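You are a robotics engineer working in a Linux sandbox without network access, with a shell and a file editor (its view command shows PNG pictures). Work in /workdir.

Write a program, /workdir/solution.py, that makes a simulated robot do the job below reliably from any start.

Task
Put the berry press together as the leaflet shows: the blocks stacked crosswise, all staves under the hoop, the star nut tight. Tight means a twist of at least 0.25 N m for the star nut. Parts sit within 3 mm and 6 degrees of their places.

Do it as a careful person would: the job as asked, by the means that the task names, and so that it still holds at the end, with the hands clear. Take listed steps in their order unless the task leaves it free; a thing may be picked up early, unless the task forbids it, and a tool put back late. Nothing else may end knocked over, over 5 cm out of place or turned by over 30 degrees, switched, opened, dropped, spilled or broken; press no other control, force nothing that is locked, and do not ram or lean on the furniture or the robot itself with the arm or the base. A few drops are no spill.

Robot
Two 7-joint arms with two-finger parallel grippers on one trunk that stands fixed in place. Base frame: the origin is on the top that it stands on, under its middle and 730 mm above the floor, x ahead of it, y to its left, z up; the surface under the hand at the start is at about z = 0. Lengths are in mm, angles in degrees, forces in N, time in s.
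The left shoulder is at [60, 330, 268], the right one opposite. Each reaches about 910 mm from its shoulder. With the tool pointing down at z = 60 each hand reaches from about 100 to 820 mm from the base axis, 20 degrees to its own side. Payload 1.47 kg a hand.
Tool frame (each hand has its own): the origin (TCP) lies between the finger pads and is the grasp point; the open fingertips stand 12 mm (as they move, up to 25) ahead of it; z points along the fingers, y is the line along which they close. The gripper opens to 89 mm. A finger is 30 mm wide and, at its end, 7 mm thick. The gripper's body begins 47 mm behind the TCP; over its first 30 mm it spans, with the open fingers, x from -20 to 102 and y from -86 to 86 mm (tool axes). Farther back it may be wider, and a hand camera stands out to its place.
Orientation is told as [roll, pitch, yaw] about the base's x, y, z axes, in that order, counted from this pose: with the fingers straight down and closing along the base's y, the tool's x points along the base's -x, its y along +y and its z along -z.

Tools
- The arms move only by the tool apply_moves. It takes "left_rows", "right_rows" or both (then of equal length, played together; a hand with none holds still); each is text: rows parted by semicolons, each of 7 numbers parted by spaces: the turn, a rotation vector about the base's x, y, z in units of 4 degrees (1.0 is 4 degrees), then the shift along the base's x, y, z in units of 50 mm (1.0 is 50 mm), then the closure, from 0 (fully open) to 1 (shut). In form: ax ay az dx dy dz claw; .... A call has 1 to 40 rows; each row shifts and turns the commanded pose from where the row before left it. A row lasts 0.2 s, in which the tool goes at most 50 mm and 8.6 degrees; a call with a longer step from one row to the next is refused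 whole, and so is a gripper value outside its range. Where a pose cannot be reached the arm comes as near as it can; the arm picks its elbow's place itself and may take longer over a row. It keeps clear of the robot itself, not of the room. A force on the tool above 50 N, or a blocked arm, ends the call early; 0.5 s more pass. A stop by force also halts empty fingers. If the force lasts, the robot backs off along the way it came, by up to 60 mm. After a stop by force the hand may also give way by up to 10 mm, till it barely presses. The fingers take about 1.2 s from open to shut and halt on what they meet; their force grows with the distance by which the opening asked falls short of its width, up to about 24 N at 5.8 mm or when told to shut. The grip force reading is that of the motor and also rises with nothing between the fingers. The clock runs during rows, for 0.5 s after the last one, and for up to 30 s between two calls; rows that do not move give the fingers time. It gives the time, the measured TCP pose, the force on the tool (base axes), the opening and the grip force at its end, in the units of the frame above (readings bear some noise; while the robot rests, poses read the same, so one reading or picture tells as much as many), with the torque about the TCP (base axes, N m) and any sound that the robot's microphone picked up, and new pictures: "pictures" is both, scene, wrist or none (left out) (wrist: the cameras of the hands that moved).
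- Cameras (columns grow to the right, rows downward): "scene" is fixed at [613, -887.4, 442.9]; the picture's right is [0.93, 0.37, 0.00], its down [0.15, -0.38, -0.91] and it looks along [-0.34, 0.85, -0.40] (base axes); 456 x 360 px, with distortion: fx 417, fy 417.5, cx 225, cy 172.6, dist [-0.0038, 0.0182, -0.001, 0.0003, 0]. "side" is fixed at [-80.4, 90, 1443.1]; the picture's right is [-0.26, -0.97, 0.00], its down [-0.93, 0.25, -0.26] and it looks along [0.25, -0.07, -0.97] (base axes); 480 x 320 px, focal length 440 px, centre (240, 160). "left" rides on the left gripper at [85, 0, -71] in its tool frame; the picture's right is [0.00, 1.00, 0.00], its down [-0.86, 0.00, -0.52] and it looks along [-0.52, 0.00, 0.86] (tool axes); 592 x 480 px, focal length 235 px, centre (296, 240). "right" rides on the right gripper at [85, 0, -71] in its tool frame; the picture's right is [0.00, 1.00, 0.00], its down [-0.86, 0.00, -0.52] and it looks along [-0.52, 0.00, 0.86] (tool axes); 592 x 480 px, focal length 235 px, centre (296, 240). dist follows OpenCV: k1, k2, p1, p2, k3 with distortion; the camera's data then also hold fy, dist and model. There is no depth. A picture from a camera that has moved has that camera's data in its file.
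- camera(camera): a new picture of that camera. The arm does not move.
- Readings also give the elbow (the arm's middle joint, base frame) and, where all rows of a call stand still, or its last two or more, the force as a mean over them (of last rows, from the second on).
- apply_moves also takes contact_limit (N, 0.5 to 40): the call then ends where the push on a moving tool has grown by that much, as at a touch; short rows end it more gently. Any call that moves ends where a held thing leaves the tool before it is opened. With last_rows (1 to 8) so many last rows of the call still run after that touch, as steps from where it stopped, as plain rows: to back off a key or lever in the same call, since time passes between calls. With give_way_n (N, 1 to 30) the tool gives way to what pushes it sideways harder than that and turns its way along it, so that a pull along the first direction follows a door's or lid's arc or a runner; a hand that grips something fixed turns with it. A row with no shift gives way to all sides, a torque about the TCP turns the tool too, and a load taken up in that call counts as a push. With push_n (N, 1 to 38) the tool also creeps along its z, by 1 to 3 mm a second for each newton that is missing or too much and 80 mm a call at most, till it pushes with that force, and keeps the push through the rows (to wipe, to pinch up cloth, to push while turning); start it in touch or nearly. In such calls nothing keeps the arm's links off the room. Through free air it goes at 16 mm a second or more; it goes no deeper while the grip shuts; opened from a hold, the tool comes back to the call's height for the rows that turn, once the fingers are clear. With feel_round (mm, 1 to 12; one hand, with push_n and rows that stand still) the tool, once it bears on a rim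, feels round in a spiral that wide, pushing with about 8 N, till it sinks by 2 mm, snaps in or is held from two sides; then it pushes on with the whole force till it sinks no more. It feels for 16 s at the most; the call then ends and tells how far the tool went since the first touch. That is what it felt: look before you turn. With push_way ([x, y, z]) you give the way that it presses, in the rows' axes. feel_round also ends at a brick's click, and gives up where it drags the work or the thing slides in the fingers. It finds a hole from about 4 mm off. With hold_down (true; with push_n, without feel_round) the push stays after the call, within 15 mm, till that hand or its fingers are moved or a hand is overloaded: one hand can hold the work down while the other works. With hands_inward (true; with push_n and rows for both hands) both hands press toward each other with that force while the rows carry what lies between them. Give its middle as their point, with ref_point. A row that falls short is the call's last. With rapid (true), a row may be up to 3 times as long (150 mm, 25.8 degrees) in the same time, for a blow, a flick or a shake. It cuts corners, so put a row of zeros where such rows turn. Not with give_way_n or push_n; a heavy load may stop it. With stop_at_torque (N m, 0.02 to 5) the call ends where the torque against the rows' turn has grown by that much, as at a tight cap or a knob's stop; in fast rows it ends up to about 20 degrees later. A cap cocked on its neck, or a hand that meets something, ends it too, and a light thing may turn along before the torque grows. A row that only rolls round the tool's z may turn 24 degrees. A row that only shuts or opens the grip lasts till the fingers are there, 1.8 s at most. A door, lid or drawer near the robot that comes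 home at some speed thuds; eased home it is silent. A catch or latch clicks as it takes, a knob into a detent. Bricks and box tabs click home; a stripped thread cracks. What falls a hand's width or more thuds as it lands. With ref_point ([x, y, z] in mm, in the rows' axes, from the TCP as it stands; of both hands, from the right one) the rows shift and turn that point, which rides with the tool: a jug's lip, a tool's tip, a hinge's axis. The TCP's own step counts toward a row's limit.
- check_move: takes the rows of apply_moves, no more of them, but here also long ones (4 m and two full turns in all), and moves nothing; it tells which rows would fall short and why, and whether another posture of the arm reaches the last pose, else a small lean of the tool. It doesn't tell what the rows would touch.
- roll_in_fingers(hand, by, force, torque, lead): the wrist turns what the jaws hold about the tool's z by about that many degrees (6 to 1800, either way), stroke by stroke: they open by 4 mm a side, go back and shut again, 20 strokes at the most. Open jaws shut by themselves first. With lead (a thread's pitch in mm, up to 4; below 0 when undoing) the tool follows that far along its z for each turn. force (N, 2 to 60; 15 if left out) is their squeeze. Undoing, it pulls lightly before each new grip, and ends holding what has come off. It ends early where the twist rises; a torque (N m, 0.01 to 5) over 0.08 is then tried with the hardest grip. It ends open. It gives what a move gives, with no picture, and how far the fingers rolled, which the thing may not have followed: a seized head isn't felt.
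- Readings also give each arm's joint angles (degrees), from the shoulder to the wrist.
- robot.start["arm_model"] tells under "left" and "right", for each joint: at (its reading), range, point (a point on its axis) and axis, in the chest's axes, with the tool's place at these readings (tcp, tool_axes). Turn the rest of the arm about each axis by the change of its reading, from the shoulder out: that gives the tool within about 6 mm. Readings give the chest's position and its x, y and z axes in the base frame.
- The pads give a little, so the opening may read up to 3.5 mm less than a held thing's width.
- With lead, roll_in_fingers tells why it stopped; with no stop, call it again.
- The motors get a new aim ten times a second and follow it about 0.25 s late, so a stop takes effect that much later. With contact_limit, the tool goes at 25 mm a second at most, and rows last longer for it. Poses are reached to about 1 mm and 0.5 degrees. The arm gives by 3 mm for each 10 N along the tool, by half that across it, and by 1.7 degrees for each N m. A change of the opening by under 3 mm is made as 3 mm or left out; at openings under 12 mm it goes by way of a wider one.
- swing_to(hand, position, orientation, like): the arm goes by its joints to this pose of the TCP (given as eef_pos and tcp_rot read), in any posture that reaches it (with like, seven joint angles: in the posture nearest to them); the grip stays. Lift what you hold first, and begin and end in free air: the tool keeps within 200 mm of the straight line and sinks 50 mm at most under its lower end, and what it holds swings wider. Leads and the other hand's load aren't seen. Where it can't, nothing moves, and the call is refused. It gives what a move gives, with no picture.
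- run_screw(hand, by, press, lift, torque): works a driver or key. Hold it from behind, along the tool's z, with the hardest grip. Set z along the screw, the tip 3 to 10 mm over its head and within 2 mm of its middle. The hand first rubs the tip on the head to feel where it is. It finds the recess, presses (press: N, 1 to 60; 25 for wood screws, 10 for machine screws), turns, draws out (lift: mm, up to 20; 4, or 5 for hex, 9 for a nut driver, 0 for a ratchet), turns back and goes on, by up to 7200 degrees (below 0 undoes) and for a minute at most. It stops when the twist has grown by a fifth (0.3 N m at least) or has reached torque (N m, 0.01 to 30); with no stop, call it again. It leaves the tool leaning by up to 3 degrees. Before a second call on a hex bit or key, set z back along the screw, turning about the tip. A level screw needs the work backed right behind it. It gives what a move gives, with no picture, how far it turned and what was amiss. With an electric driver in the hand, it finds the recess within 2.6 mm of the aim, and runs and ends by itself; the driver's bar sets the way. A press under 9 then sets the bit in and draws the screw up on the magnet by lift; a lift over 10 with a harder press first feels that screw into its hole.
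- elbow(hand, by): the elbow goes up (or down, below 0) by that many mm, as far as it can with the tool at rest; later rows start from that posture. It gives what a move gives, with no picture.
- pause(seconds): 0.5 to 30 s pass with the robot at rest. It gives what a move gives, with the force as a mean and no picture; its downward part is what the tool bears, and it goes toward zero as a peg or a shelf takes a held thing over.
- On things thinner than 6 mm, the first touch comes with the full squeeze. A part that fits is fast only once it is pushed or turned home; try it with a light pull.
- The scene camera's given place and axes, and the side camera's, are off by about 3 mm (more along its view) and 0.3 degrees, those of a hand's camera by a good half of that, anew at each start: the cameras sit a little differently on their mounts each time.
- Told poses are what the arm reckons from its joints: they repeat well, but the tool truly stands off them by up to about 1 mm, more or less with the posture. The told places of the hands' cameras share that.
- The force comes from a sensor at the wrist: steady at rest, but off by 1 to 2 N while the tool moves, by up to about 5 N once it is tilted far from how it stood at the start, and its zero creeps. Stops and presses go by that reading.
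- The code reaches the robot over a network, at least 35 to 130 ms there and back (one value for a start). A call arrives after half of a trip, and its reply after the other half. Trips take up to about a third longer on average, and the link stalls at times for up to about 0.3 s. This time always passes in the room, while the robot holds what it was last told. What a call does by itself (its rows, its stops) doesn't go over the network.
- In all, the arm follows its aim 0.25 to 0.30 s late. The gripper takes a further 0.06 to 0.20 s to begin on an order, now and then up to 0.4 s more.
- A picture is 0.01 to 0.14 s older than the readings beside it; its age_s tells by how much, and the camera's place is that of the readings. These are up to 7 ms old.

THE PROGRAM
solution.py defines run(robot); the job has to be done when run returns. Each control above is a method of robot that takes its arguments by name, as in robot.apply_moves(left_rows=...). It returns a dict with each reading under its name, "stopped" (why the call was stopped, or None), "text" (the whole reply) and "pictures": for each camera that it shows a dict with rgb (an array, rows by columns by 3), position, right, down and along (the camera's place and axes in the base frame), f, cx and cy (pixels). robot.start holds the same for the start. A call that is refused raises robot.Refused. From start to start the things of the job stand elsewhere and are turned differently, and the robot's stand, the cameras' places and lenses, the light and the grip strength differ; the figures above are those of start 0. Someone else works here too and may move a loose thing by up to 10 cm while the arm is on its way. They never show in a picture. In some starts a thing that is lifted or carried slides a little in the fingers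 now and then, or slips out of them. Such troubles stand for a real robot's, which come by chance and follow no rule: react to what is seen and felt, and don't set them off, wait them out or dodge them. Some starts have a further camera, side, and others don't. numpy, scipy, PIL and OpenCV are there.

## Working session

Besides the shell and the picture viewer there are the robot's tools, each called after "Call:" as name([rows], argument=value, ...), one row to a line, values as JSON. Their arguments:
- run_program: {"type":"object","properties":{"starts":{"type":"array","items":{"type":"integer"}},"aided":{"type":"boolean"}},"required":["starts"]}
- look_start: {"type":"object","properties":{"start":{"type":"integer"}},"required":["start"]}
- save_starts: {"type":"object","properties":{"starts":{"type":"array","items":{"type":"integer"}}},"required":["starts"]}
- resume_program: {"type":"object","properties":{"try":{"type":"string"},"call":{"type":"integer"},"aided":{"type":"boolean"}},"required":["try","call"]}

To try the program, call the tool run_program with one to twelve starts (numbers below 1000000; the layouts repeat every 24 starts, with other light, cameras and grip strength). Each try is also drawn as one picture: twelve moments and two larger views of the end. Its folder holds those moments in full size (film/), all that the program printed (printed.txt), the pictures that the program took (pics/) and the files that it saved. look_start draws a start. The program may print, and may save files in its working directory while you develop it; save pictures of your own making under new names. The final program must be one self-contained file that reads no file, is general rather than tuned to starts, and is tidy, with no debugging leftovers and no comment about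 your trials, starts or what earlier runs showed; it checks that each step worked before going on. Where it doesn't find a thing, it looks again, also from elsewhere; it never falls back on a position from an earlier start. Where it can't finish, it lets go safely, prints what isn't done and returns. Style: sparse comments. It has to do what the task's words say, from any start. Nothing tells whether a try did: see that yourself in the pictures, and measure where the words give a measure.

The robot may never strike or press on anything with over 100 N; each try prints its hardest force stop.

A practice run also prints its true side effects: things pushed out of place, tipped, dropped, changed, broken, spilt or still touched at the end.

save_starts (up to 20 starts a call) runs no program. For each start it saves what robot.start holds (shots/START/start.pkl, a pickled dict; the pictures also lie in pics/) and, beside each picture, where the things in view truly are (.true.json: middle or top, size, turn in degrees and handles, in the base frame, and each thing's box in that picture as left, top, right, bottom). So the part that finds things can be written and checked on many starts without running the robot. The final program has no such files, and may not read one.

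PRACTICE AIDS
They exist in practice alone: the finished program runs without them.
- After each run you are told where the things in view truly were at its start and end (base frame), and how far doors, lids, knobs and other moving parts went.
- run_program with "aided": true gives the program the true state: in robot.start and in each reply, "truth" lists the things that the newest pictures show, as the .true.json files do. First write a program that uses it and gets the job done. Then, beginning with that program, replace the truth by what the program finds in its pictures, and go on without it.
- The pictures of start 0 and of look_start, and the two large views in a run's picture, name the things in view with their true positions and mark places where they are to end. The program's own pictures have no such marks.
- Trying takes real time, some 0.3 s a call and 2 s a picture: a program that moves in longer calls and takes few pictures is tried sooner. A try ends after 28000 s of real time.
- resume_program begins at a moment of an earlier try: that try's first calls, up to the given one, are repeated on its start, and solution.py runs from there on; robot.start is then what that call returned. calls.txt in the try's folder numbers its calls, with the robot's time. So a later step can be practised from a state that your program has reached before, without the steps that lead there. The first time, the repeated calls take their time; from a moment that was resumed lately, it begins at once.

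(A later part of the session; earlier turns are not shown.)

```bash
cd /workdir && cat src/e_search.py src/g_scene.py src/h_pilot.py
```

```text
# ---------------------------------------------------------------- finding things

def edge_lines(views, region, top):
    """Straight edges in space, from pairs of views and borne out by the others."""
    low, high = np.r_[region[0], -6], np.r_[region[1], top]
    eyes = np.array([view.pose.t for view in views])
    lines, owners = [], []
    for a, view in enumerate(views):
        rays = view.segments
        apart = norm(eyes - eyes[a])
        for b in [b for b in np.argsort(apart) if apart[b] > 40][:7]:
            other = views[b].segments
            planes = unit(np.cross(other[:, 0], other[:, 1]))
            depth = (planes @ (eyes[b] - eyes[a])) / (rays @ planes.T + 1e-9)
            height = eyes[a, 2] + depth * rays[:, :, 2:]
            crossing = np.abs(unit(np.cross(rays[:, 0], rays[:, 1])) @ planes.T) < 0.985
            i, j = np.nonzero(((height > low[2]) & (height < top) & (depth > 0)).all(1) & crossing)
            ends = eyes[a] + depth[i, :, j][..., None] * rays[i]
            first, last = unit(other[j, 0]), unit(other[j, 1])
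            place = np.einsum('nkj,nj->nk', unit(ends - eyes[b]) - first[:, None], last - first) / norm(last - first)[:, None] ** 2
            shared = np.minimum(place.max(1), 1) - np.maximum(place.min(1), 0)
            keep = (shared > 0.6 * np.maximum(np.ptp(place, axis=1), 1)) & ((ends > low) & (ends < high)).all((1, 2))
            keep &= norm(ends[:, 0] - ends[:, 1]) > 35
            lines.append(ends[keep])
            owners.append(a * 10000 + i[keep])
    lines, owners = np.concatenate(lines + [np.empty((0, 2, 3))]), np.concatenate(owners + [[]])
    way = lines[:, 1] - lines[:, 0]
    points = lines[:, :1] + np.linspace(0.08, 0.92, 8)[:, None] * way[:, None]
    total, seen = support(views, points.reshape(-1, 3), np.repeat(unit(way), 8, 0))
    score = total.reshape(-1, 8).sum(1) / (seen.reshape(-1, 8).sum(1) + 8)
    order = np.argsort(-score)
    order = order[np.sort(np.unique(owners[order], return_index=True)[1])]
    kept = np.empty((0, 2, 3))
    for line in lines[order[score[order] > 0.3]]:
        if not (np.minimum(norm(kept - line).max(1), norm(kept - line[::-1]).max(1)) < 5).any():
            kept = np.r_[kept, [line]]
    return kept


def box_seeds(views, shape, lines, ceiling):
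    """For each line, the best pose of a box that has it as a long edge."""
    long_axis = int(shape.half.argmax())
    axes = np.roll(np.eye(3), -long_axis, 1)
    length, wide, thick = shape.half @ axes
    lengths = norm(lines[:, 1] - lines[:, 0])
    t, R, owners = [], [], []
    for k in np.flatnonzero((lengths > 0.9 * length) & (lengths < 2.2 * length)):
        start, end = lines[k]
        d = unit(end - start)
        u = unit(np.cross(d, EZ if abs(d[2]) < 0.9 else EX))
        across = polar(1, np.arange(0, 360, 10)) @ np.array([u, np.cross(d, u), d])
        frames = np.stack([np.tile(d, (36, 1)), across, np.cross(d, across)], 2)
        middles = [(start + end) / 2] if lengths[k] > 2 * length - 8 else [start + d * length, end - d * length]
        for middle, side in itertools.product(middles, (-1, 1)):
            centres = middle + frames @ vec(0, wide, side * thick)
            lowest = centres[:, 2] - np.abs(frames[:, 2]) @ (length, wide, thick)
            rests = (lowest > -6) & (lowest < ceiling)
            t.append(centres[rests])
            R.append(frames[rests] @ axes.T)
            owners.append(np.full(rests.sum(), k))
    if not t:
        return []
    t, R, owners = np.concatenate(t), np.concatenate(R), np.concatenate(owners)
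    scores = rough_scores(views, shape, t, R, stride=5)
    order = np.argsort(-scores)
    order = order[np.sort(np.unique(owners[order], return_index=True)[1])]
    return [Thing(shape, Pose(t[k], R[k]), scores[k]) for k in order]


def board_seeds(views, lines):
    seeds = []
    for start, end in lines:
        uphill = unit(end - start) * np.sign(end[2] - start[2])
        if abs(90 - angle(uphill, EZ) - BOARD_SLOPE) < 6 and norm(end - start) > 60:
            R = turn(EZ, heading(uphill) - 90) @ turn(EX, BOARD_SLOPE)
            foot = start + uphill * (3 - start[2]) / uphill[2]
            seeds += [Pose(foot + R @ (BOARD.half * (side, 1, -1)), R) for side in (-1, 1)]
    scores = rough_scores(views, BOARD, np.array([p.t for p in seeds]), np.array([p.R for p in seeds]))
    return [Thing(BOARD, pose, score) for pose, score in zip(seeds, scores)]


class Planes:
    """Evidence for level edges at given heights, on a grid over a region."""

    CELL, WAYS = 2.5, 8

    def __init__(self, views, region):
        self.views, self.maps = views, {}
        self.grid = np.stack(np.meshgrid(*(np.arange(a, b, self.CELL) for a, b in zip(*region)), [0.0], indexing='ij'), -1)[:, :, 0]

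    def at(self, z):
        if z not in self.maps:
            points = self.grid.reshape(-1, 3) + z * EZ
            sums = [support(self.views, points, np.tile(polar(1, k * 180 / self.WAYS), (len(points), 1))) for k in range(self.WAYS)]
            self.maps[z] = np.array([total / (seen + 0.7) for total, seen in sums]).reshape(self.WAYS, *self.grid.shape[:2])
        return self.maps[z]

    def seeds(self, shape, R, z, yaws, count):
        """The best poses of the shape, turned by R and then by each yaw, with its top outline at z."""
        points, tangents = shape.points @ R.T, shape.tangents @ R.T
        level = np.abs(tangents[:, 2]) < 0.1
        heights, numbers = np.unique(points[level, 2].round() + 1e-3, return_counts=True)
        top = heights[np.argmax(numbers + heights * 0.1)]
        pick = np.flatnonzero(level & (np.abs(points[:, 2] - top) < 3))
        pick = pick[::1 + len(pick) // 60]
        rim = int(norm(points[pick, :2]).max() / self.CELL) + 2
        evidence = np.pad(self.at(z), ((0, 0), (rim, rim), (rim, rim)))
        rows, columns = self.grid.shape[:2]
        scores = np.zeros((len(yaws), rows, columns), np.float32)
        for score, yaw in zip(scores, yaws):
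            cells = np.rint(points[pick] @ turn(EZ, yaw).T / self.CELL).astype(int) + rim
            ways = np.rint((heading(tangents[pick].T) + yaw) * self.WAYS / 180).astype(int) % self.WAYS
            for (i, j, _), k in zip(cells, ways):
                score += evidence[k, i:i + rows, j:j + columns]
        best = scores.max(0) / len(pick)
        i, j = np.nonzero((best == cv2.dilate(best, np.ones((7, 7)))) & (best > 0.15))
        return [Thing(shape, Pose(self.grid[i[k], j[k]] + (z - top) * EZ, turn(EZ, yaws[scores[:, i[k], j[k]].argmax()]) @ R), best[i[k], j[k]])
                for k in np.argsort(-best[i, j])[:count]]


def usual_rests(shape):
    """Turn, height of the top outline and yaws to try, for the ways in which the shape usually lies."""
    upright, half_turn = np.eye(3), np.arange(0, 180, 7.5)
    return {PRESS: [(upright, 50, np.arange(0, 36, 6))],
            UNDERLAY: [(upright, 8, np.arange(-10, 11))],
            RACK: [(upright, 26, np.arange(0, 180, 3))],
            STRAINER: [(upright, 8, [0])],
            DISC: [(upright, 16, [0]), (upright, 8, [0])],
            HOOP: [(upright, 26, [0]), (upright, 16, [0])],
            NUT: [(upright, 50, np.arange(0, 60, 10))],
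            PLATE: [(upright, z, np.arange(0, 360, 7.5)) for z in (16, 26)],
            BLOCK: [(R, 26, half_turn) for R in (upright, turn(EX, 90))],
            STAVE: [(upright, 104, half_turn), (turn(EX, 90), 16, half_turn)]}[shape]


def odd_rests(shape):
    tilts = {NUT: (0, 75, 90, 180), STRAINER: (0, 15, 155), HOOP: (0, 15, 180), DISC: (0, 20, 90), PLATE: (0, 15)}
    return [turn(EY, tilt) for tilt in tilts.get(shape, ())]


def overlap(a, b, depth=4.0):
    """Whether two things would have to pass through each other."""
    if UNDERLAY in (a.shape, b.shape):
        return a.shape is b.shape
    if norm(a.middle - b.middle) > a.shape.radius + b.shape.radius:
        return False
    if {a.shape, b.shape} == {RACK, STAVE} and abs(a.pose.R[2, 2] * b.pose.R[2, 2]) > 0.95:
        return False
    for first, second in ((a, b), (b, a)):
        points = second.pose.local(first.pose(first.shape.core))
        if any((box_distance(points - middle, half) < 3 - depth).any() for middle, half in second.shape.solids):
            return True
    return a.shape is b.shape and norm(a.middle - b.middle) < 9


def alike(a, b):
    if norm(a.pose.t - b.pose.t) > 7:
        return False
    return (np.abs(np.sum(a.pose.R * b.pose.R, 0)) > 0.95).all()


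def polish(thing, views, others):
    """Tries the poses next to this one in which a box matches nearly as well."""
    k = int(thing.shape.half.argmax())
    along, wide, thick = np.roll(np.eye(3), -k, 0)
    tries = [Pose(R=turn(along, a)) for a in (90, 25, -25)] + [Pose(5 * s * way) for s in (-1, 1) for way in (along, wide, thick)]
    for change in tries:
        rival = Thing(thing.shape, thing.pose @ change)
        fit(rival, views, [o for o in others if o is not thing], spans=(5, 4, 3, 2, 2))
        if rival.score > thing.score + 0.01 and rival.skin[:, 2].min() > -5:
            thing.pose, thing.score = rival.pose, rival.score


class Search:
    """Looks for things anywhere in a region that these views show, where they rest about as high as one of the floors."""

    def __init__(self, views, region, floors=(0,)):
        self.views, self.region, self.floors = views, region, floors
        self.planes, self.ceiling = Planes(views, region), max(floors) + 45

    def rests(self, thing):
        return thing.shape is UNDERLAY or -5 < thing.skin[:, 2].min() < self.ceiling

    def lines(self):
        return edge_lines(self.views, self.region, 290)

    def seeds(self, shape):
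        if shape is BOARD:
            return board_seeds(self.views, self.lines)
        seeds = [seed for R, z, yaws in usual_rests(shape) for floor in self.floors
                 for seed in self.planes.seeds(shape, R, z + floor, yaws, 20 * shape.count)]
        if shape in (BLOCK, STAVE):
            seeds += box_seeds(self.views, shape, self.lines[self.lines[:, :, 2].max(1) < self.ceiling + 90], self.ceiling)
        return seeds

    def stray_seeds(self, shape, known, floor):
        """Poses, lying any way round, where there are edges that no known thing accounts for."""
        grid, busy = self.planes.grid, self.planes.at(floor + 20).max(0)
        taken = np.concatenate([t.pose(t.shape.points) if t.shape is UNDERLAY else t.skin for t in known])
        busy = cv2.GaussianBlur(busy * (cKDTree(taken[:, :2]).query(grid[..., :2])[0] > (0 if floor else 10)), (0, 0), 6)
        i, j = np.nonzero(busy == cv2.dilate(busy, np.ones((17, 17))))
        turns = np.array([turn(EZ, yaw) @ R for R in odd_rests(shape) for yaw in range(0, 360, 15)])
        centres = -turns @ shape.middle
        centres[:, 2] = floor + 4 - (turns[:, 2] @ shape.skin.T).min(1)
        steps = vec(*itertools.product(range(-16, 17, 4), range(-16, 17, 4), [0]))
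        seeds = []
        for k in np.argsort(-busy[i, j])[:10]:
            spot = grid[i[k], j[k]]
            views = sorted((v for v in self.views if v.shows(spot[None])[0]), key=lambda v: norm(v.pose.t - spot))[:4]
            t, R = (spot + steps[:, None] + centres).reshape(-1, 3), np.tile(turns, (len(steps), 1, 1))
            scores = rough_scores(views, shape, t, R, 1 + len(shape.points) // 70)
            seeds += [Thing(shape, Pose(t[n], R[n]), scores[n]) for n in np.argsort(-scores)[:12]]
        return seeds

    def choose(self, seeds, count, known):
        """The best matches, count at the most, that leave room for the known things and each other."""
        tried, found = [], []
        for seed in sorted(seeds, key=lambda thing: -thing.score):
            if len(tried) >= 10 + 12 * count or seed.score < 0.25:
                break
            crowd = sum(norm(seed.pose.t - other.pose.t) < 20 for other in tried)
            if crowd < 4 and not any(alike(seed, other) for other in tried) and not any(overlap(seed, other, 6) for other in known):
                tried.append(seed)
        for thing in tried:
            fit(thing, self.views, known, LEVEL if thing.shape in (PRESS, UNDERLAY) else ANY)
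        tried = [t for t in tried if t.shape is BOARD or (t.pose.t[:2] == np.clip(t.pose.t[:2], *self.region)).all()]
        while len(found) < count:
            tried = [t for t in tried if t.score > 0.2 and self.rests(t) and not any(overlap(t, other) for other in found[-1:] or known)]
            for thing in tried:
                if found and norm(thing.pose.t - found[-1].pose.t) < 150:
                    rate(thing, self.views, known + found)
            best = max(tried, key=lambda thing: thing.score, default=None)
            if best is not None and best.shape in (BLOCK, STAVE):
                polish(best, self.views, known + found)
            if best is None or best.score < best.shape.convincing:
                break
            found.append(best)
        return found

    def find(self, shape, count, known):
        found = self.choose(self.seeds(shape), count, known)
        if len(found) < count and odd_rests(shape):
            seeds = [seed for floor in self.floors for seed in self.stray_seeds(shape, known + found, floor)]
            found += self.choose(seeds, count - len(found), known + found)
        return found
# ---------------------------------------------------------------- the scene

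class Stage:
    """One step of the leaflet, with seats in the press's frame.

    A part is lined up at hover over its seat and let go no higher than drop. A guided one has to enter something.
    """

    def __init__(self, name, shape, seats, hover, drop=2.5, guided=True):
        self.name, self.shape, self.seats = name, shape, seats
        self.hover, self.drop, self.guided = hover, drop, guided


class Goal(Pose):
    """Where a part is let go over its seat."""

    def __init__(self, pose, stage, seat):
        super().__init__(pose.t + stage.drop * EZ, pose.R)
        self.stage, self.seat = stage, seat


BLOCK_OFFSET = 21.0
STAGES = [Stage('strainer', STRAINER, [flat(0, 0, SLOT_FLOOR)], 104, 4),
          Stage('half plates', PLATE, [flat(0, 0, 31.6, yaw) for yaw in (-90, 90)], 23, 9),
          Stage('lower blocks', BLOCK, [flat(0, y, 60.6) for y in both_ways(BLOCK_OFFSET)], 10, guided=False),
          Stage('upper blocks', BLOCK, [flat(x, 0, 86.6, 90) for x in both_ways(BLOCK_OFFSET)], 10, guided=False),
          Stage('thrust disc', DISC, [flat(0, 0, 99.6)], 32, 5),
          Stage('staves', STAVE, [Pose(polar(SLOT_RADIUS, a, SLOT_FLOOR + 50), turn(EZ, a + 90)) for a in range(0, 360, 36)], 21, 5),
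          Stage('hoop', HOOP, [flat(0, 0, SLOT_FLOOR + 85)], 22, 5),
          Stage('star nut', NUT, [flat(0, 0, 109.6)], 22, 14.5)]
GOOD_FIT, ALLOWED_FIT = (2.2, 4.5), (3.5, 6.5)
PARTS = (HOOP, STRAINER, DISC, PLATE, NUT, BLOCK, STAVE)


class Scene:
    def __init__(self):
        self.things = [Thing(STAND, Pose())]

    def all(self, shape):
        return [thing for thing in self.things if thing.shape is shape]

    def missing(self, shape):
        return shape.count - len(self.all(shape))

    @property
    def press(self):
        return self.all(PRESS)[0]

    @property
    def mat(self):
        return self.all(UNDERLAY)[0]

    @property
    def parts(self):
        return [thing for thing in self.things if thing.shape in PARTS]

    def ground(self, points, inset=0.0):
        return MAT * (np.abs(self.mat.pose.local(points)[..., :2]) < MAT_HALF - inset).all(-1)

    def open_seats(self, stage):
        return [seat for seat in stage.seats if not any(thing.seat is seat for thing in self.things)]

    def undone(self):
        return [stage for stage in STAGES if self.open_seats(stage)]

    def goals(self, stage):
        return [Goal(self.press.pose @ seat @ spin, stage, seat) for seat in self.open_seats(stage) for spin in SPINS[stage.shape]]

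    def intruders(self, but=None):
        """The parts that lie in the press, but not in a seat; the topmost first."""
        inside = [thing for thing in self.parts
                  if not thing.seat and thing is not but and norm(self.press.pose.local(thing.skin)[:, :2]).min() < 82]
        return sorted(inside, key=lambda thing: -thing.middle[2])

    def exposed(self):
        """The parts in the press that lie open to view and can have been knocked out of place."""
        k = STAGES.index(self.undone()[0])
        seats = STAGES[k].seats + (STAGES[k - 1].seats if STAGES[k - 1].shape in (BLOCK, STAVE) else [])
        return [thing for thing in self.parts if thing.seat in seats] + self.intruders()

    def assign_seats(self, press):
        """Counts an exposed part as seated if it lies in a seat, and the steps before are done."""
        former = {thing: thing.seat for thing in self.exposed()}
        for thing in former:
            thing.seat = None
        for stage in self.undone():
            for seat, thing in itertools.product(self.open_seats(stage), former):
                limits = ALLOWED_FIT if former[thing] is seat else GOOD_FIT
                if thing.shape is stage.shape and np.less(misfit(thing, press @ seat), limits).all():
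                    thing.seat = seat
            if self.open_seats(stage):
                return

    def shift_press(self, pose):
        pose = flat(*pose.t[:2], MAT, heading(pose.R[:, 0]))
        change, self.press.pose = pose @ self.press.pose.inv(), pose
        for thing in self.things:
            if thing.seat:
                thing.pose = change @ thing.pose
# ---------------------------------------------------------------- getting about

class Pilot:
    """Takes one arm at a time through free air, while the other waits out of the way."""

    DETOURS = vec((0, 0, 0), (0, 0, 50), (0, 0, 110), (-70, 0, 50), (70, 0, 50), (-70, 0, 130), (0, 0, 180))

    def __init__(self, planner):
        self.planner = planner

    @staticmethod
    def rise(arm):
        top = raised(arm.aim, arm.carried)
        if top.t[2] > arm.aim.t[2] + 8:
            arm.go(top)

    def park(self, arm):
        self.rise(arm)
        if not self.swing(arm, arm.home, arm.home_joints):
            raise Trouble(f'no clear way back for the {arm.name} arm')

    def make_way(self, arm):
        for other in self.planner.arms:
            if other is not arm:
                self.park(other)
        self.rise(arm)

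    def fly(self, arm, pose, joints):
        self.make_way(arm)
        if not self.swing(arm, pose, joints, 1):
            self.park(arm)
            if not self.swing(arm, pose, joints, 2):
                raise Trouble(f'no clear way for the {arm.name} arm')

    def visit(self, arm, pose):
        """Takes the empty hand to a pose in whatever posture; false if that is out of reach."""
        self.make_way(arm)
        points = self.planner.space(arm).points
        path = [arm.aim.toward(pose, share) for share in np.linspace(0.1, 0.9, 9)]
        if all(hand_gap(points, step, FULL_OPENING) > 20 for step in path) and arm.reaches(pose):
            arm.go(pose, pace=40)
            return True
        (joints,), (reached,) = arm.chain.solve([pose])
        return reached and self.swing(arm, pose, joints, 2)

    @staticmethod
    def clearance(space, start, end, slack=0.0):
        """The room to spare when the joints turn evenly from one posture to the other."""
        arm = space.arm
        joints = np.linspace(start, end, 4 + int(np.abs(end - start).max() / 4))
        t, R, _, _ = arm.chain.forward(joints)
        corners = hand_corners(arm.opening)
        skin = np.r_[corners.reshape(-1, 3), corners.mean(1), arm.carried[::15]] @ R.transpose(0, 2, 1) + t[:, None]
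        gaps = np.array([space.tall.query(skin)[0].min(1), space.link_gap(joints), skin[..., 2].min(1)])
        wanted = np.minimum(vec(30, 20, CRUISE - 15) - slack, np.minimum(gaps[:, 0], gaps[:, -1]) - 4)
        return (gaps.min(1) - wanted).min()

    def swing(self, arm, pose, joints, depth=3):
        """Goes there by the joints, with detours where needed; false if no way is found."""
        space = self.planner.space(arm, [arm.load])
        if max(arm.pose.gap(pose)) < 2 or self.clearance(space, arm.joints, joints, 0 if depth else 15) >= 0 and arm.swing(pose, joints):
            return True
        middle = (arm.joints + joints) / 2
        poses = [arm.chain.pose(middle).shifted(by) for by in self.DETOURS]
        vias = [(min(self.clearance(space, arm.joints, via), self.clearance(space, via, joints), 0), via_pose, via)
                for via_pose, via, reached in zip(poses, *arm.chain.solve(poses, middle)) if reached]
        if not depth or not vias:
            return False
        return self.swing(arm, *max(vias, key=lambda via: via[0])[1:], depth - 1) and self.swing(arm, pose, joints, depth - 1)
```

```bash
cd /workdir && cat src/f_plan.py
```

```text
# ---------------------------------------------------------------- grasps

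class Grasp:
    """The hand's pose in a thing's frame. A final grasp may also set the thing into the press."""

    def __init__(self, pose, width, cost=0.0, final=True):
        self.pose, self.width, self.cost, self.final = pose, width, cost, final


def pinches(anchor, closing, tilts, depth, width, cost=0.0, final=True, down=-EZ):
    """Grasps with the fingertips so deep past the anchor, leaning by each tilt."""
    for tilt in tilts:
        approach = turn(closing, tilt) @ down
        R = np.c_[np.cross(closing, approach), closing, approach]
        yield Grasp(hand_at(vec(*anchor) + depth * approach, R, width), width, cost, final)


def both_ways(*values):
    return sorted({sign * value for value in values for sign in (1, -1)})


def stave_grasps():
    yield from pinches((0, 0, 39), EY, [0], 11, 12)
    yield from pinches((0, 0, 39), EY, both_ways(12, 24), 11, 12, 2)
    for z, cost in ((28, 2), (12, 3), (40, 5)):
        yield from pinches((0, 0, z), EY, both_ways(30, 45, 60, 90), 4, 12, cost, False)
        yield from pinches((0, 0, z), EX, both_ways(0, 15, 30, 45), 4, 31, cost, False)
        for tilt in both_ways(30, 45, 60, 90):
            above = (13.5 * np.cos(np.radians(tilt)) - 3.5) * np.sign(tilt)
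            yield from pinches((0, -above, z), EX, [tilt], 0, 31, cost + 1, False)


def block_grasps():
    for depth, cost in ((3, 0), (-2, 1.5)):
        yield from pinches((0, 0, 0), EX, both_ways(0, 15, 30, 45, 60), depth, 74, cost)
        for x in both_ways(0, 12, 24):
            yield from pinches((x, 0, 0), EY, both_ways(0, 15, 30, 45), depth, 22, cost + abs(x) / 8, abs(x) < 20)
    for x, side in itertools.product(both_ways(0, 20), (1, -1)):
        yield from pinches((x, 0, 0), EZ, both_ways(0, 20, 40), -1, 26, 2, False, side * EY)


def plate_grasps():
    for side, closing in itertools.product((1, -1), (EY, -EY)):
        yield from pinches((28 * side, 25, 10), closing, [0], 0, 48.3)
        yield from pinches((28 * side, 25, 11), closing, [12 * side * closing[1]], 0, 48.3, 3)
        yield from pinches((0, 25.5, 10), closing, [20 * side], 0, 50, 1, False)


def nut_grasps():
    yield from pinches((0, 0, 32), EY, [0], 0, 44)
    for closing, width in ((EY, 44), (EX, 49.5)):
        yield from pinches((0, 0, 38), closing, both_ways(20, 30, 45, 60, 90), 9, width, 2, False)


def spins(step):
    return [Pose(R=turn(EZ, yaw)) for yaw in range(0, 360, step)]


def flips(height):
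    return [Pose(), Pose(height * EZ, turn(EY, 180))]


GRASPS = {STRAINER: [*pinches((-2.6, 0, 12), EY, [30], 0, 21), *pinches((2.6, 0, 12), EY, [-30], 0, 21, 3)],
          DISC: [*pinches((0, 0, 2.5), EY, [0], 0, 58), *pinches((-6, 0, 7), EY, [20], 0, 58, 3), *pinches((6, 0, 7), EY, [-20], 0, 58, 3)],
          HOOP: [*pinches((0, 66, 2), EY, [0], 0, 23), *pinches((0, 66, 2), -EY, [0], 0, 23)],
          PLATE: [*plate_grasps()], BLOCK: [*block_grasps()], STAVE: [*stave_grasps()], NUT: [*nut_grasps()]}
ROUND = (STRAINER, DISC, HOOP, NUT)
SPINS = {STRAINER: spins(15), PLATE: spins(360), BLOCK: spins(180), DISC: spins(15), STAVE: spins(180), HOOP: spins(12), NUT: spins(60)}
FLIPS = {PLATE: flips(16), BLOCK: flips(0), DISC: flips(10), STAVE: flips(0)}


def twins(thing):
    """All the poses in which the thing looks as it does."""
    return [thing.pose @ flip @ spin for flip in FLIPS.get(thing.shape, [Pose()]) for spin in SPINS[thing.shape]]


def misfit(thing, seat):
    """How far the thing is from a seat, in mm and in degrees."""
    pose = min(twins(thing), key=lambda twin: twin.gap(seat)[1])
    distance = norm(pose(thing.shape.middle) - seat(thing.shape.middle))
    return distance, angle(pose.R[:, 2], seat.R[:, 2]) if thing.shape in ROUND else pose.gap(seat)[1]


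# ---------------------------------------------------------------- planning

NEAR, CRUISE = 50.0, 168.0
STEEPEST, STEEPEST_IN_PRESS = 63.0, 35.0


def backed_off(hand, by=NEAR):
    """The hand drawn back as steeply as the thing between its fingers allows."""
    return hand.shifted(by * unit(EZ - hand.R[:, 1] * hand.R[2, 1]))


def raised(hand, carried=np.empty((0, 3))):
    """The hand lifted until it, and the points that it carries, pass over everything on the mat."""
    lowest = hand(np.r_[hand_corners(20).reshape(-1, 3), carried])[:, 2].min()
    return hand.shifted(EZ * max(0, CRUISE - lowest))


def hand_gap(points, hand, opening, offsets=np.zeros((1, 3))):
    """The least distance between the points and the hand, when that is shifted by each of the offsets."""
    middles, halves = hand_boxes(opening)
    points = points[norm(points[:, :2] - hand(vec(20, 0, -70))[:2]) < 170]
    local = hand.local(points - offsets[:, None]).reshape(-1, 3)
    low, high = (middles - halves).min(0) - 30, (middles + halves).max(0) + 30
    local = local[((local > low) & (local < high)).all(1)].astype(np.float32)
    gaps = [30.0]
    for middle, half in zip(middles.astype(np.float32), halves.astype(np.float32)):
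        near = local[np.abs(local[:, 2] - middle[2]) < half[2] + min(gaps)]
        gaps.append(box_distance(near - middle, half).min(initial=30))
    return min(gaps)


def steepest(pose):
    return STEEPEST_IN_PRESS if isinstance(pose, Goal) else STEEPEST


def crowding(gap, margin):
    return 25 * max(0, 1 - gap / (6 + 2 * margin)) ** 2


class Way:
    """A way down to a hand pose that has been checked for room."""

    def __init__(self, pose, grasp, cost):
        self.pose, self.grasp, self.cost = pose, grasp, cost
        self.hand = pose @ grasp.pose
        self.opening = self.gap = self.top = self.joints = None


class Move:
    def __init__(self, arm, thing, pick, put):
        self.arm, self.thing, self.pick, self.put = arm, thing, pick, put
        self.cost = pick.cost + pick.grasp.cost + put.cost


class Space:
    """What one arm has to keep clear of."""

    def __init__(self, arm, points, scene):
        self.arm, self.points, self.scene = arm, points, scene

    def tall(self):
        return cKDTree(self.points[self.points[:, 2] > 100])

    def ground_gap(self, hand, width):
        tip = reach(width)
        ends = [(x, y * (width / 2 + 3), tip - z) for x, z in ((-15, 4), (-12, 0), (0, 0), (12, 0), (15, 4)) for y in (-1, 1)]
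        points = hand(np.r_[ends, hand_corners(width)[2:].reshape(-1, 3)])
        return (points[:, 2] - self.scene.ground(points)).min()

    def gap(self, hand, width, opening):
        """The room round the open hand on its way down, and round the fingers as they close."""
        near = backed_off(hand)
        rise = np.arange(0, raised(near).t[2] - near.t[2] + 25, 25)
        offsets = np.r_[np.linspace(0, near.t - hand.t, 4, endpoint=False), near.t - hand.t + np.outer(rise, EZ)]
        return min(hand_gap(self.points, hand, opening, offsets), hand_gap(self.points, hand, width))

    def link_gap(self, joints):
        return self.tall.query(links(self.arm.chain.forward(joints)[2])[:, -8:])[0].min(1) - LINK_RADIUS

    def ways(self, poses, grasp, shape):
        """Those ways to these poses of a thing in which the hand points down enough."""
        ways = []
        for pose in poses:
            R = pose.R @ grasp.pose.R
            tilt = angle(R[:, 2], -EZ)
            if tilt < steepest(pose) and abs(R[2, 1]) < 0.45:
                way = Way(pose, grasp, tilt / 15 + (tilt / 50) ** 4 + 3 * max(0, -R[2, 0]) + 10 * abs(R[2, 1]))
                if self.ground_gap(way.hand, grasp.width) > 1.2 and not any(max(way.hand.gap(bad)) < 20 for bad in self.arm.shunned):
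                    way.top = raised(backed_off(way.hand), grasp.pose.local(shape.skin))
                    ways.append(way)
        return ways

    def within_reach(self, ways):
        if not ways:
            return []
        high, high_ok = self.arm.chain.solve([way.top for way in ways])
        low, low_ok = self.arm.chain.solve([way.hand for way in ways], high)
        gaps = self.link_gap(low)
        for way, joints, strain, gap in zip(ways, high, np.maximum(strains(high), strains(low)), gaps):
            way.joints = joints
            way.cost += strain + crowding(gap, 6)
        ok = high_ok & low_ok & (gaps > 0) & (np.abs(high - low).max(1) < 70) & (low[:, 3] < 171)
        return sorted(itertools.compress(ways, ok), key=lambda way: way.cost)

    def clear(self, way, widenings, margin):
        """Chooses how far to open the fingers and adds the cost of that; false if there is no room."""
        best = np.inf
        for extra, cost in widenings:
            if cost < best:
                opening = min(FULL_OPENING, way.grasp.width + extra)
                gap = self.gap(way.hand, way.grasp.width, opening)
                if gap >= margin and cost + crowding(gap, margin) < best:
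                    best, way.opening, way.gap = cost + crowding(gap, margin), opening, gap
        way.cost += best
        return np.isfinite(best)


def strains(joints):
    """A cost for postures near a joint's end, at full stretch or with the wrist straight."""
    q = np.abs(joints)
    excess = np.c_[(q[:, 6] - 120) / 25, (q[:, 4] - 100) / 30, (q[:, 3] - 158) / 5, (60 - q[:, 3]) / 12, (30 - joints[:, 5]) / 10]
    return np.sum(np.maximum(excess, 0) ** 2, 1) + q[:, 6] / 180 + q[:, 0] / 90


PICK_WIDENINGS = ((22, 0), (15, 1), (9, 5))
PUT_WIDENINGS = ((12, 0), (7, 1))


def best_put(space, shape, grasp, goals, margin):
    best = None
    for way in space.within_reach(space.ways(goals, grasp, shape)):
        if best and way.cost > best.cost - 1:
            break
        if space.clear(way, PUT_WIDENINGS, margin) and (not best or way.cost < best.cost):
            best = way
    return best


def best_move(space, thing, goals, grasps, margin, put_margin, limit):
    """The cheapest way for this arm to take the thing to one of the goals, if there is one under the limit."""
    poses, best, puts = twins(thing), None, {}
    grasps = [g for g in grasps if any((goal.R @ g.pose.R)[2, 2] < -np.cos(np.radians(steepest(goal))) for goal in goals)]
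    picks = [way for grasp in grasps for way in space.ways(poses, grasp, thing.shape)]
    for pick in sorted(space.within_reach(picks), key=lambda way: way.cost + way.grasp.cost):
        grasp = pick.grasp
        if pick.cost + grasp.cost + min((put.cost for put in puts.values() if put), default=0) > limit:
            break
        if puts.get(grasp, True) and space.clear(pick, PICK_WIDENINGS, margin) and pick.cost + grasp.cost < limit:
            if grasp not in puts:
                puts[grasp] = best_put(space, thing.shape, grasp, goals, put_margin)
            if puts[grasp] and pick.cost + grasp.cost + puts[grasp].cost < limit:
                best = Move(space.arm, thing, pick, puts[grasp])
                limit = best.cost - 0.5
    return best


def lying(R):
    """The nearest turn in which one of the thing's axes is upright."""
    k = np.abs(R[2]).argmax()
    axis = R[:, k] * np.sign(R[2, k])
    return turn(np.cross(axis, EZ), angle(axis, EZ)) @ R


def upright(thing):
    return max(twin.R[2, 2] for twin in twins(thing)) > 0.9


def resting(shape, spot, R):
    """The poses in which a shape that is turned by R, and then about the vertical, rests on a spot."""
    lift = spot - R @ shape.middle
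    lift[2] = spot[2] - (shape.skin @ R[2]).min()
    return [Pose(lift, R).turned(turn(EZ, yaw), spot) for yaw in range(0, 360, 30)]


class Planner:
    """Chooses the next thing to carry, and how."""

    def __init__(self, arms, scene):
        self.arms, self.scene = arms, scene

    def space(self, arm, without=()):
        other, = (a for a in self.arms if a is not arm)
        skins = [thing.skin for thing in self.scene.things if thing not in without]
        return Space(arm, np.concatenate(skins + [other.home_skin]), self.scene)

    def spots(self, thing):
        """Free places on the mat, the roomiest and nearest first."""
        grid = self.scene.mat.pose(vec(*itertools.product(range(-120, 131, 10), range(-380, 381, 10), [MAT])))
        others = [t for t in self.scene.things if t is not thing and t.shape is not UNDERLAY]
        taken = np.concatenate([t.skin for t in others] + [[t.middle for t in others]])
        room = cKDTree(taken[:, :2]).query(grid[:, :2])[0] - np.abs(thing.shape.skin[:, :2]).max()
        liking = np.minimum(room, 65) - norm(grid - thing.middle) / 40
        liking[room < 10] = -np.inf
        spots = []
        while len(spots) < 6 and np.isfinite(liking.max()):
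            spots.append(grid[liking.argmax()])
            liking[norm(grid - spots[-1]) < 100] = -np.inf
        return spots

    def covering(self, thing, without=()):
        """The loose things that lie over this one."""
        points = thing.pose(thing.shape.core)
        return [other for other in self.scene.parts if other is not thing and other not in without
                and hidden(points + 300 * EZ, points, [other]).any()]

    def cheapest(self, things, goals, grasps, margins, without=()):
        best = None
        for thing in things:
            if self.covering(thing, without):
                continue
            for arm in sorted(self.arms, key=lambda arm: -arm.side * thing.middle[1]):
                space = self.space(arm, [thing, *without])
                best = best_move(space, thing, goals, grasps, *margins, best.cost - 0.5 if best else np.inf) or best
            if best and best.cost < 7:
                break
        return best

    def to_seat(self, things, goals, margin, without=()):
        grasps = [grasp for grasp in GRASPS[things[0].shape] if grasp.final]
        return self.cheapest(things, goals, grasps, (margin, 0.3), without)

    def aside(self, thing, margin, turns, goals=(), without=()):
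        """A move to a free place; with goals, to one from which the thing can go on toward them."""
        for R in turns:
            for spot in self.spots(thing):
                poses = resting(thing.shape, spot, R)
                for _ in range(3):
                    move = self.cheapest([thing], poses, GRASPS[thing.shape], (margin, 3), without)
                    if not move:
                        break
                    if not goals or self.goes_on(thing, move.put.pose, goals, without):
                        return move
                    poses = [pose for pose in poses if pose.gap(move.put.pose)[1] > 40]
        return None

    def goes_on(self, thing, pose, goals, without):
        real, thing.pose = thing.pose, pose
        move = self.to_seat([thing], goals, 3, without) if upright(thing) else self.aside(thing, 3, [np.eye(3)], (), without)
        thing.pose = real
        return move and move.cost < 25

    @staticmethod
    def turns(thing):
        """The ways to put the thing down: upright, as it lies, or halfway round if it is upside down."""
        R = lying(thing.pose.R)
        if upright(thing):
            return [np.eye(3)]
        return [np.eye(3), turn(EY, 90) if R[2, 2] < -0.9 else R]

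    def next_move(self, things, goals, margin):
        """A move to a seat, or else one that makes it possible."""
        move = self.to_seat(things, goals, margin)
        if move and move.cost < 16:
            return move
        for thing in sorted(things, key=lambda thing: -thing.skin[:, 2].max()):
            if not upright(thing) and thing.moves < 6:
                turning = self.aside(thing, margin, [np.eye(3)], goals)
                if turning and (not move or turning.cost < move.cost):
                    return turning
        for thing in things:
            move = move or thing.moves < 6 and self.make_room(thing, goals, margin)
        return move

    def make_room(self, thing, goals, margin, depth=2):
        """A move that puts the thing aside, or one of those that stand in the way of that."""
        move = self.aside(thing, margin, self.turns(thing), goals)
        if move or not depth:
            return move
        neighbours = sorted((t for t in self.scene.parts if t is not thing and not t.seat and t.moves < 4),
                            key=lambda t: norm(t.middle - thing.middle))[:5]
        for without in [[t] for t in neighbours] + [neighbours + self.covering(thing)]:
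            wanted = goals and self.to_seat([thing], goals, margin, without)
            wanted = wanted or self.aside(thing, margin, self.turns(thing), (), without)
            for blocker in self.blockers(wanted, margin) if wanted else ():
                move = self.make_room(blocker, (), margin, depth - 1)
                if move:
                    return move
        return None

    def blockers(self, move, margin):
        ways = (move.pick, move.put)
        return self.covering(move.thing) + [
            thing for thing in self.scene.parts if thing is not move.thing and not thing.seat
            and any(Space(move.arm, thing.skin, self.scene).gap(w.hand, w.grasp.width, w.opening) < margin + 3 for w in ways)]

    def clear_press(self, intruders, stage, margin):
        """A move that takes a stray part in the press to its seat, or out."""
        for thing in intruders:
            move = len(intruders) == 1 and thing.shape is stage.shape and self.to_seat([thing], self.scene.goals(stage), margin)
            move = move or self.aside(thing, margin, self.turns(thing))
            if move:
                return move
        return None

    def put_down(self, arm, goals):
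        """A way to put the load down as it now sits in the fingers: at one of the goals, or aside, or back where it lay."""
        thing, space = arm.load, self.space(arm, [arm.load])
        grasp = Grasp(arm.hold.inv(), arm.width + 1)
        places = [resting(thing.shape, spot, R) for R in [np.eye(3), lying(thing.pose.R)] for spot in self.spots(thing)]
        for poses in [goals] + places:
            way = best_put(space, thing.shape, grasp, poses, 0.3)
            if way:
                return way
        return arm.taken
```

```bash
cd /workdir && cat src/i_watch.py
```

```text
# ---------------------------------------------------------------- keeping watch

def station(x, y, pitch, yaw=0.0):
    R = hand_down(yaw, pitch)
    return Pose(vec(x, y, 330) - R @ CAMERA, R)


def stations(rows, ys, yaw):
    """A round of places to look from, there and back along the rows, on either side."""
    return [station(x, side * y, pitch, side * yaw) for side in (1, -1)
            for k, (x, pitch) in enumerate(rows) for y in ys[::(-1) ** k]]


ROUNDS = [stations(((240, 35), (400, 12), (520, 25)), (410, 270, 130), 0),
          stations(((200, 40), (330, 30), (480, 15)), (480, 340, 200, 50), -30),
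          stations(((280, 50), (420, -10)), (450, 300, 150, 20), 35)]
CALIBRATING_SIGHTS = (330, 0, 20), (230, 5, 30), (240, 35, -50), (230, 20, -110), (230, 10, 110), (320, 20, -60)
CHECKING_SIGHTS = (235, 25, -10), (235, 25, -90), (235, 25, -170), (235, -25, -90), (225, 0, -90)
TABLE = vec(-90, -600), vec(800, 600)
PRESS_FLOORS = 32, 43, 55, 81, 105

SLID = vec(4, 4, 0.15, 0.01, 0.01, 4)
NUDGED = vec(2, 2, 0.4, 0.6, 0.6, 2)
STANDING = vec(3, 3, 0.6, 0.2, 0.2, 0.6)
LOOSE = vec(3, 3, 3, 4, 4, 4)
HELD = vec(0.6, 0.4, 0.5, 0.15, 0.2, 0.7)
SUNK = vec(0.6, 0.4, 2, 0.15, 0.3, 0.7)
TURNED = vec(1.2, 0.4, 2, 0.15, 2, 0.7)


def there(thing, doubt=1.0):
    return thing.score > doubt * (0.21 if thing.shape is NUT else 0.32)


class Watch:
    """Finds the things and keeps the scene up to date."""

    def __init__(self, arms, scene, pilot):
        self.arms, self.scene, self.pilot = arms, scene, pilot
        self.reported = set()

    def others(self, thing):
        return [other for other in self.scene.things if other is not thing]

    def tour(self, poses, arm=None):
        views = []
        for pose in poses:
            looker = arm or self.arms[int(pose.t[1] < 0)]
            if hand_gap(self.pilot.planner.space(looker).points, pose, FULL_OPENING) > 8 and self.pilot.visit(looker, raised(pose)):
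                if looker.opening < FULL_OPENING - 5:
                    looker.grip(FULL_OPENING)
                if pose.t[2] < looker.aim.t[2] - 3:
                    looker.go(pose, contact_limit=8)
                views.append(looker.look())
        return views

    def round_press(self, arm, sights, height):
        """Views of the press, each from a distance, a slant and a bearing."""
        poses = []
        for distance, slant, bearing in sights:
            R = hand_down(bearing * arm.side, 23 - slant)
            eye = self.scene.press.pose(height * EZ) - distance * turn(EZ, bearing * arm.side) @ turn(EY, -slant) @ -EZ
            poses.append(Pose(eye - R @ CAMERA, R))
        return self.tour(poses, arm)

    def press_views(self, arm=None):
        arm = arm or self.arms[int(self.scene.press.pose.t[1] < 0)]
        return self.round_press(arm, CHECKING_SIGHTS, 85)

    def survey(self):
        scene, views = self.scene, []
        for poses in ROUNDS:
            views += self.tour(poses)
            search = Search(views, TABLE)
            scene.things += self.find_press(search) if scene.missing(PRESS) else []
            scene.things += search.find(UNDERLAY, 1, scene.things) if scene.missing(UNDERLAY) else []
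            if not scene.missing(PRESS) and not scene.missing(UNDERLAY):
                break
        else:
            raise Trouble('the press was not found')
        close = [view for arm in self.arms[::-1] for view in self.round_press(arm, CALIBRATING_SIGHTS, RING_TOP)]
        calibrate([scene.press], views + close, [], [LEVEL])
        balance(views, scene.mat)
        found = self.search(self.over_table(views))
        things = [thing for thing in scene.things if thing.shape is not STAND]
        scene.shift_press(scene.press.pose)
        scene.mat.pose.t[2] = 0
        calibrate(things, views + close, scene.things, [SLIDING if t.shape in (PRESS, UNDERLAY) else ANY for t in things])
        for thing in found:
            self.settle(thing, views)
        if not self.complete():
            self.find_missing(rounds=ROUNDS[1:], views=views)

    def find_press(self, search):
        """The press, turned so that its spout matches too."""
        found = search.find(PRESS, 1, self.scene.all(STAND))
        rivals = [Thing(PRESS, press.pose @ spin) for press in found for spin in spins(36)]
        for rival in rivals:
            fit(rival, search.views, (), LEVEL, (4, 3, 2))
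        return sorted(rivals, key=lambda rival: rival.score)[-1:]

    def complete(self):
        return not any(self.scene.missing(shape) for shape in (RACK, BOARD, *PARTS))

    def over_table(self, views):
        middle = self.scene.mat.pose.t[:2]
        return Search(views, (middle - (400, 480), middle + (345, 480)))

    def over_press(self, views):
        middle = self.scene.press.pose.t[:2]
        return Search(views, (middle - 125, middle + 125), PRESS_FLOORS)

    def search(self, search, shapes=(RACK, BOARD, *PARTS)):
        """Adds the missing things that the search turns up."""
        scene, count = self.scene, len(self.scene.things)
        for shape in shapes:
            if scene.missing(shape) and len(search.views) > 2:
                scene.things += search.find(shape, scene.missing(shape), scene.things)
        return scene.things[count:]

    def settle(self, thing, views):
        """Refines the pose, and lays the thing level if it looks so."""
        others = self.others(thing)
        fit(thing, views, others, LOOSE, (3, 2, 2))
        if thing.shape is BLOCK:
            polish(thing, views, others)
        sunk = (self.scene.ground(thing.skin, 4) - thing.skin[:, 2]).max()
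        if sunk > 0.5:
            thing.pose = thing.pose.shifted(EZ * (sunk - 0.5))
            fit(thing, views, others, SLID, (3, 2, 2))
        righting = lying(thing.pose.R) @ thing.pose.R.T
        thing.level = False
        if norm(rotvec(righting)) < 5:
            rival = Thing(thing.shape, thing.pose.turned(righting, thing.middle))
            drop = rival.skin[:, 2].min() - self.scene.ground(rival.skin).max()
            rival.pose = rival.pose.shifted(-EZ * drop * (abs(drop) < 4))
            fit(rival, views, others, SLID, (3, 2, 2))
            if rival.score > thing.score - 0.025:
                thing.pose, thing.score, thing.level = rival.pose, rival.score, True

    def gone(self, things, views, doubt=1.0):
        """Those of the things that these views should show, and don't."""
        gone = []
        for thing in things:
            near = [view for view in views if norm(view.pose.t - thing.middle) < 400]
            if near and not thing.seat and thing.shape not in (STAND, UNDERLAY, BOARD):
                probe = Thing(thing.shape, thing.pose)
                match = fit(probe, near, self.others(thing), NUDGED, (3, 2, 2))
                if match.coverage > 0.3 and not there(probe, doubt):
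                    gone.append(thing)
        return gone

    def confirm(self, arm, view):
        """Makes sure that nothing under the hand has been moved."""
        if arm.load:
            view.mask(arm.load.skin)
        near = [thing for thing in self.scene.parts if thing is not arm.load and (thing, thing.moves) not in self.reported
                and norm((thing.middle - arm.pose.t)[:2]) < 200]
        gone = self.gone(near, [view], 0.7)
        if gone:
            self.reported.update((thing, thing.moves) for thing in gone)
            raise Lost(gone)

    def refine(self, thing, views):
        before = thing.pose
        fit(thing, views, self.scene.things, SLID if thing.level else NUDGED, (6, 5, 4, 3, 2, 2))
        if not there(thing):
            thing.pose = before
            raise Lost([thing])

    def review(self, thing, views):
        """Refines the pose, also if the thing has tilted; false if it is not there."""
        others, rival = self.others(thing), Thing(thing.shape, thing.pose)
        fit(thing, views, others, SLID if thing.level else NUDGED, (5, 4, 3, 2, 2))
        fit(rival, views, others, ANY, (8, 8, 6, 4, 3, 2, 2))
        if rival.score > max(thing.score + 0.12, 0.45) and max(misfit(rival, thing.pose)) > 3.5:
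            thing.pose, thing.score, thing.level = rival.pose, rival.score, False
        return there(thing, 0.8)

    def refine_press(self, views):
        """The pose of the press as these views show it."""
        press = self.scene.press
        probe = Thing(PRESS, press.pose)
        fit(probe, views, self.others(press), STANDING, (5, 4, 3, 2, 2))
        if not there(probe):
            raise Lost([press])
        self.scene.shift_press(probe.pose)
        return probe.pose

    def follow_load(self, arm, view):
        """Finds how the load sits in the fingers, also after it has slid or turned between the pads."""
        thing, tool = arm.load, view.tool
        others, start, closing = self.others(thing), thing.pose, tool.R[:, 1]
        pads = tool(EZ * (reach(arm.opening) - 10))

        def held(pose, spread, spans):
            match = fit(Thing(thing.shape, pose), [view], others, spread, spans, tool.R)
            return match.thing, match.score_across(closing) + match.thing.score if len(match.index) >= 10 else np.nan

        best, firm = held(start, HELD, (6, 5, 4, 3, 2, 2))
        if firm < 0.9:
            downs, worth = (-EZ, -tool.R @ arm.taken.hand.R[2]), 0
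            tilts = range(-36, 37, 4) if norm(np.cross(thing.middle - pads, EZ)) > 8 else range(-6, 7, 3)
            for down, depth, tilt in itertools.product(downs[:1 + (angle(*downs) > 8)], range(0, 21, 3), tilts):
                pose = start.turned(turn(closing, tilt), pads).shifted(depth * down)
                rival, score = held(pose, TURNED if tilt else SUNK, (5, 3, 2))
                value = score - 0.15 * (bool(tilt) + abs(tilt) / tilts.stop)
                if score > max(0.95, 1.75 * firm) and value > worth:
                    best, worth = rival, value
        thing.pose, thing.score = best.pose, best.score
        arm.hold = tool.inv() @ thing.pose

    def audit(self, views):
        """Checks the parts that lie open in the press, and looks there for missing ones."""
        scene = self.scene
        press = self.refine_press(views)
        for thing in scene.exposed():
            if len(Match(thing, views, scene.things).index) > 60 and not self.review(thing, views):
                scene.things.remove(thing)
        for thing in self.search(self.over_press(views), PARTS):
            self.settle(thing, views)
        scene.assign_seats(press)

    def find_missing(self, places=(), rounds=ROUNDS, views=()):
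        """Looks for what has moved or is missing: near these places first, then all over, then from elsewhere."""
        scene, tours, views = self.scene, list(rounds), list(views)
        if len(places):
            near = [pose for pose in tours[0] if norm(np.array(places)[:, :2] - pose(CAMERA)[:2]).min() < 250]
            tours[:1] = near, [pose for pose in tours[0] if pose not in near]
        for k, poses in enumerate(tours):
            views += self.tour(poses)
            gone = self.gone(scene.things, views)
            for press in self.find_press(Search(views, TABLE)) if scene.press in gone else ():
                scene.shift_press(press.pose)
            scene.things = [thing for thing in scene.things if thing not in gone or thing.shape is PRESS]
            doubted = [thing for thing in scene.parts if not thing.seat and any(norm(place - thing.middle) < 60 for place in places)]
            for thing in doubted + self.search(self.over_table(views)):
                self.settle(thing, views)
            by_press = any(norm((place - scene.press.pose.t)[:2]) < 170 for place in places)
            if not k and (by_press or not self.complete()):
                self.audit(self.press_views())
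            if self.complete():
                return
```

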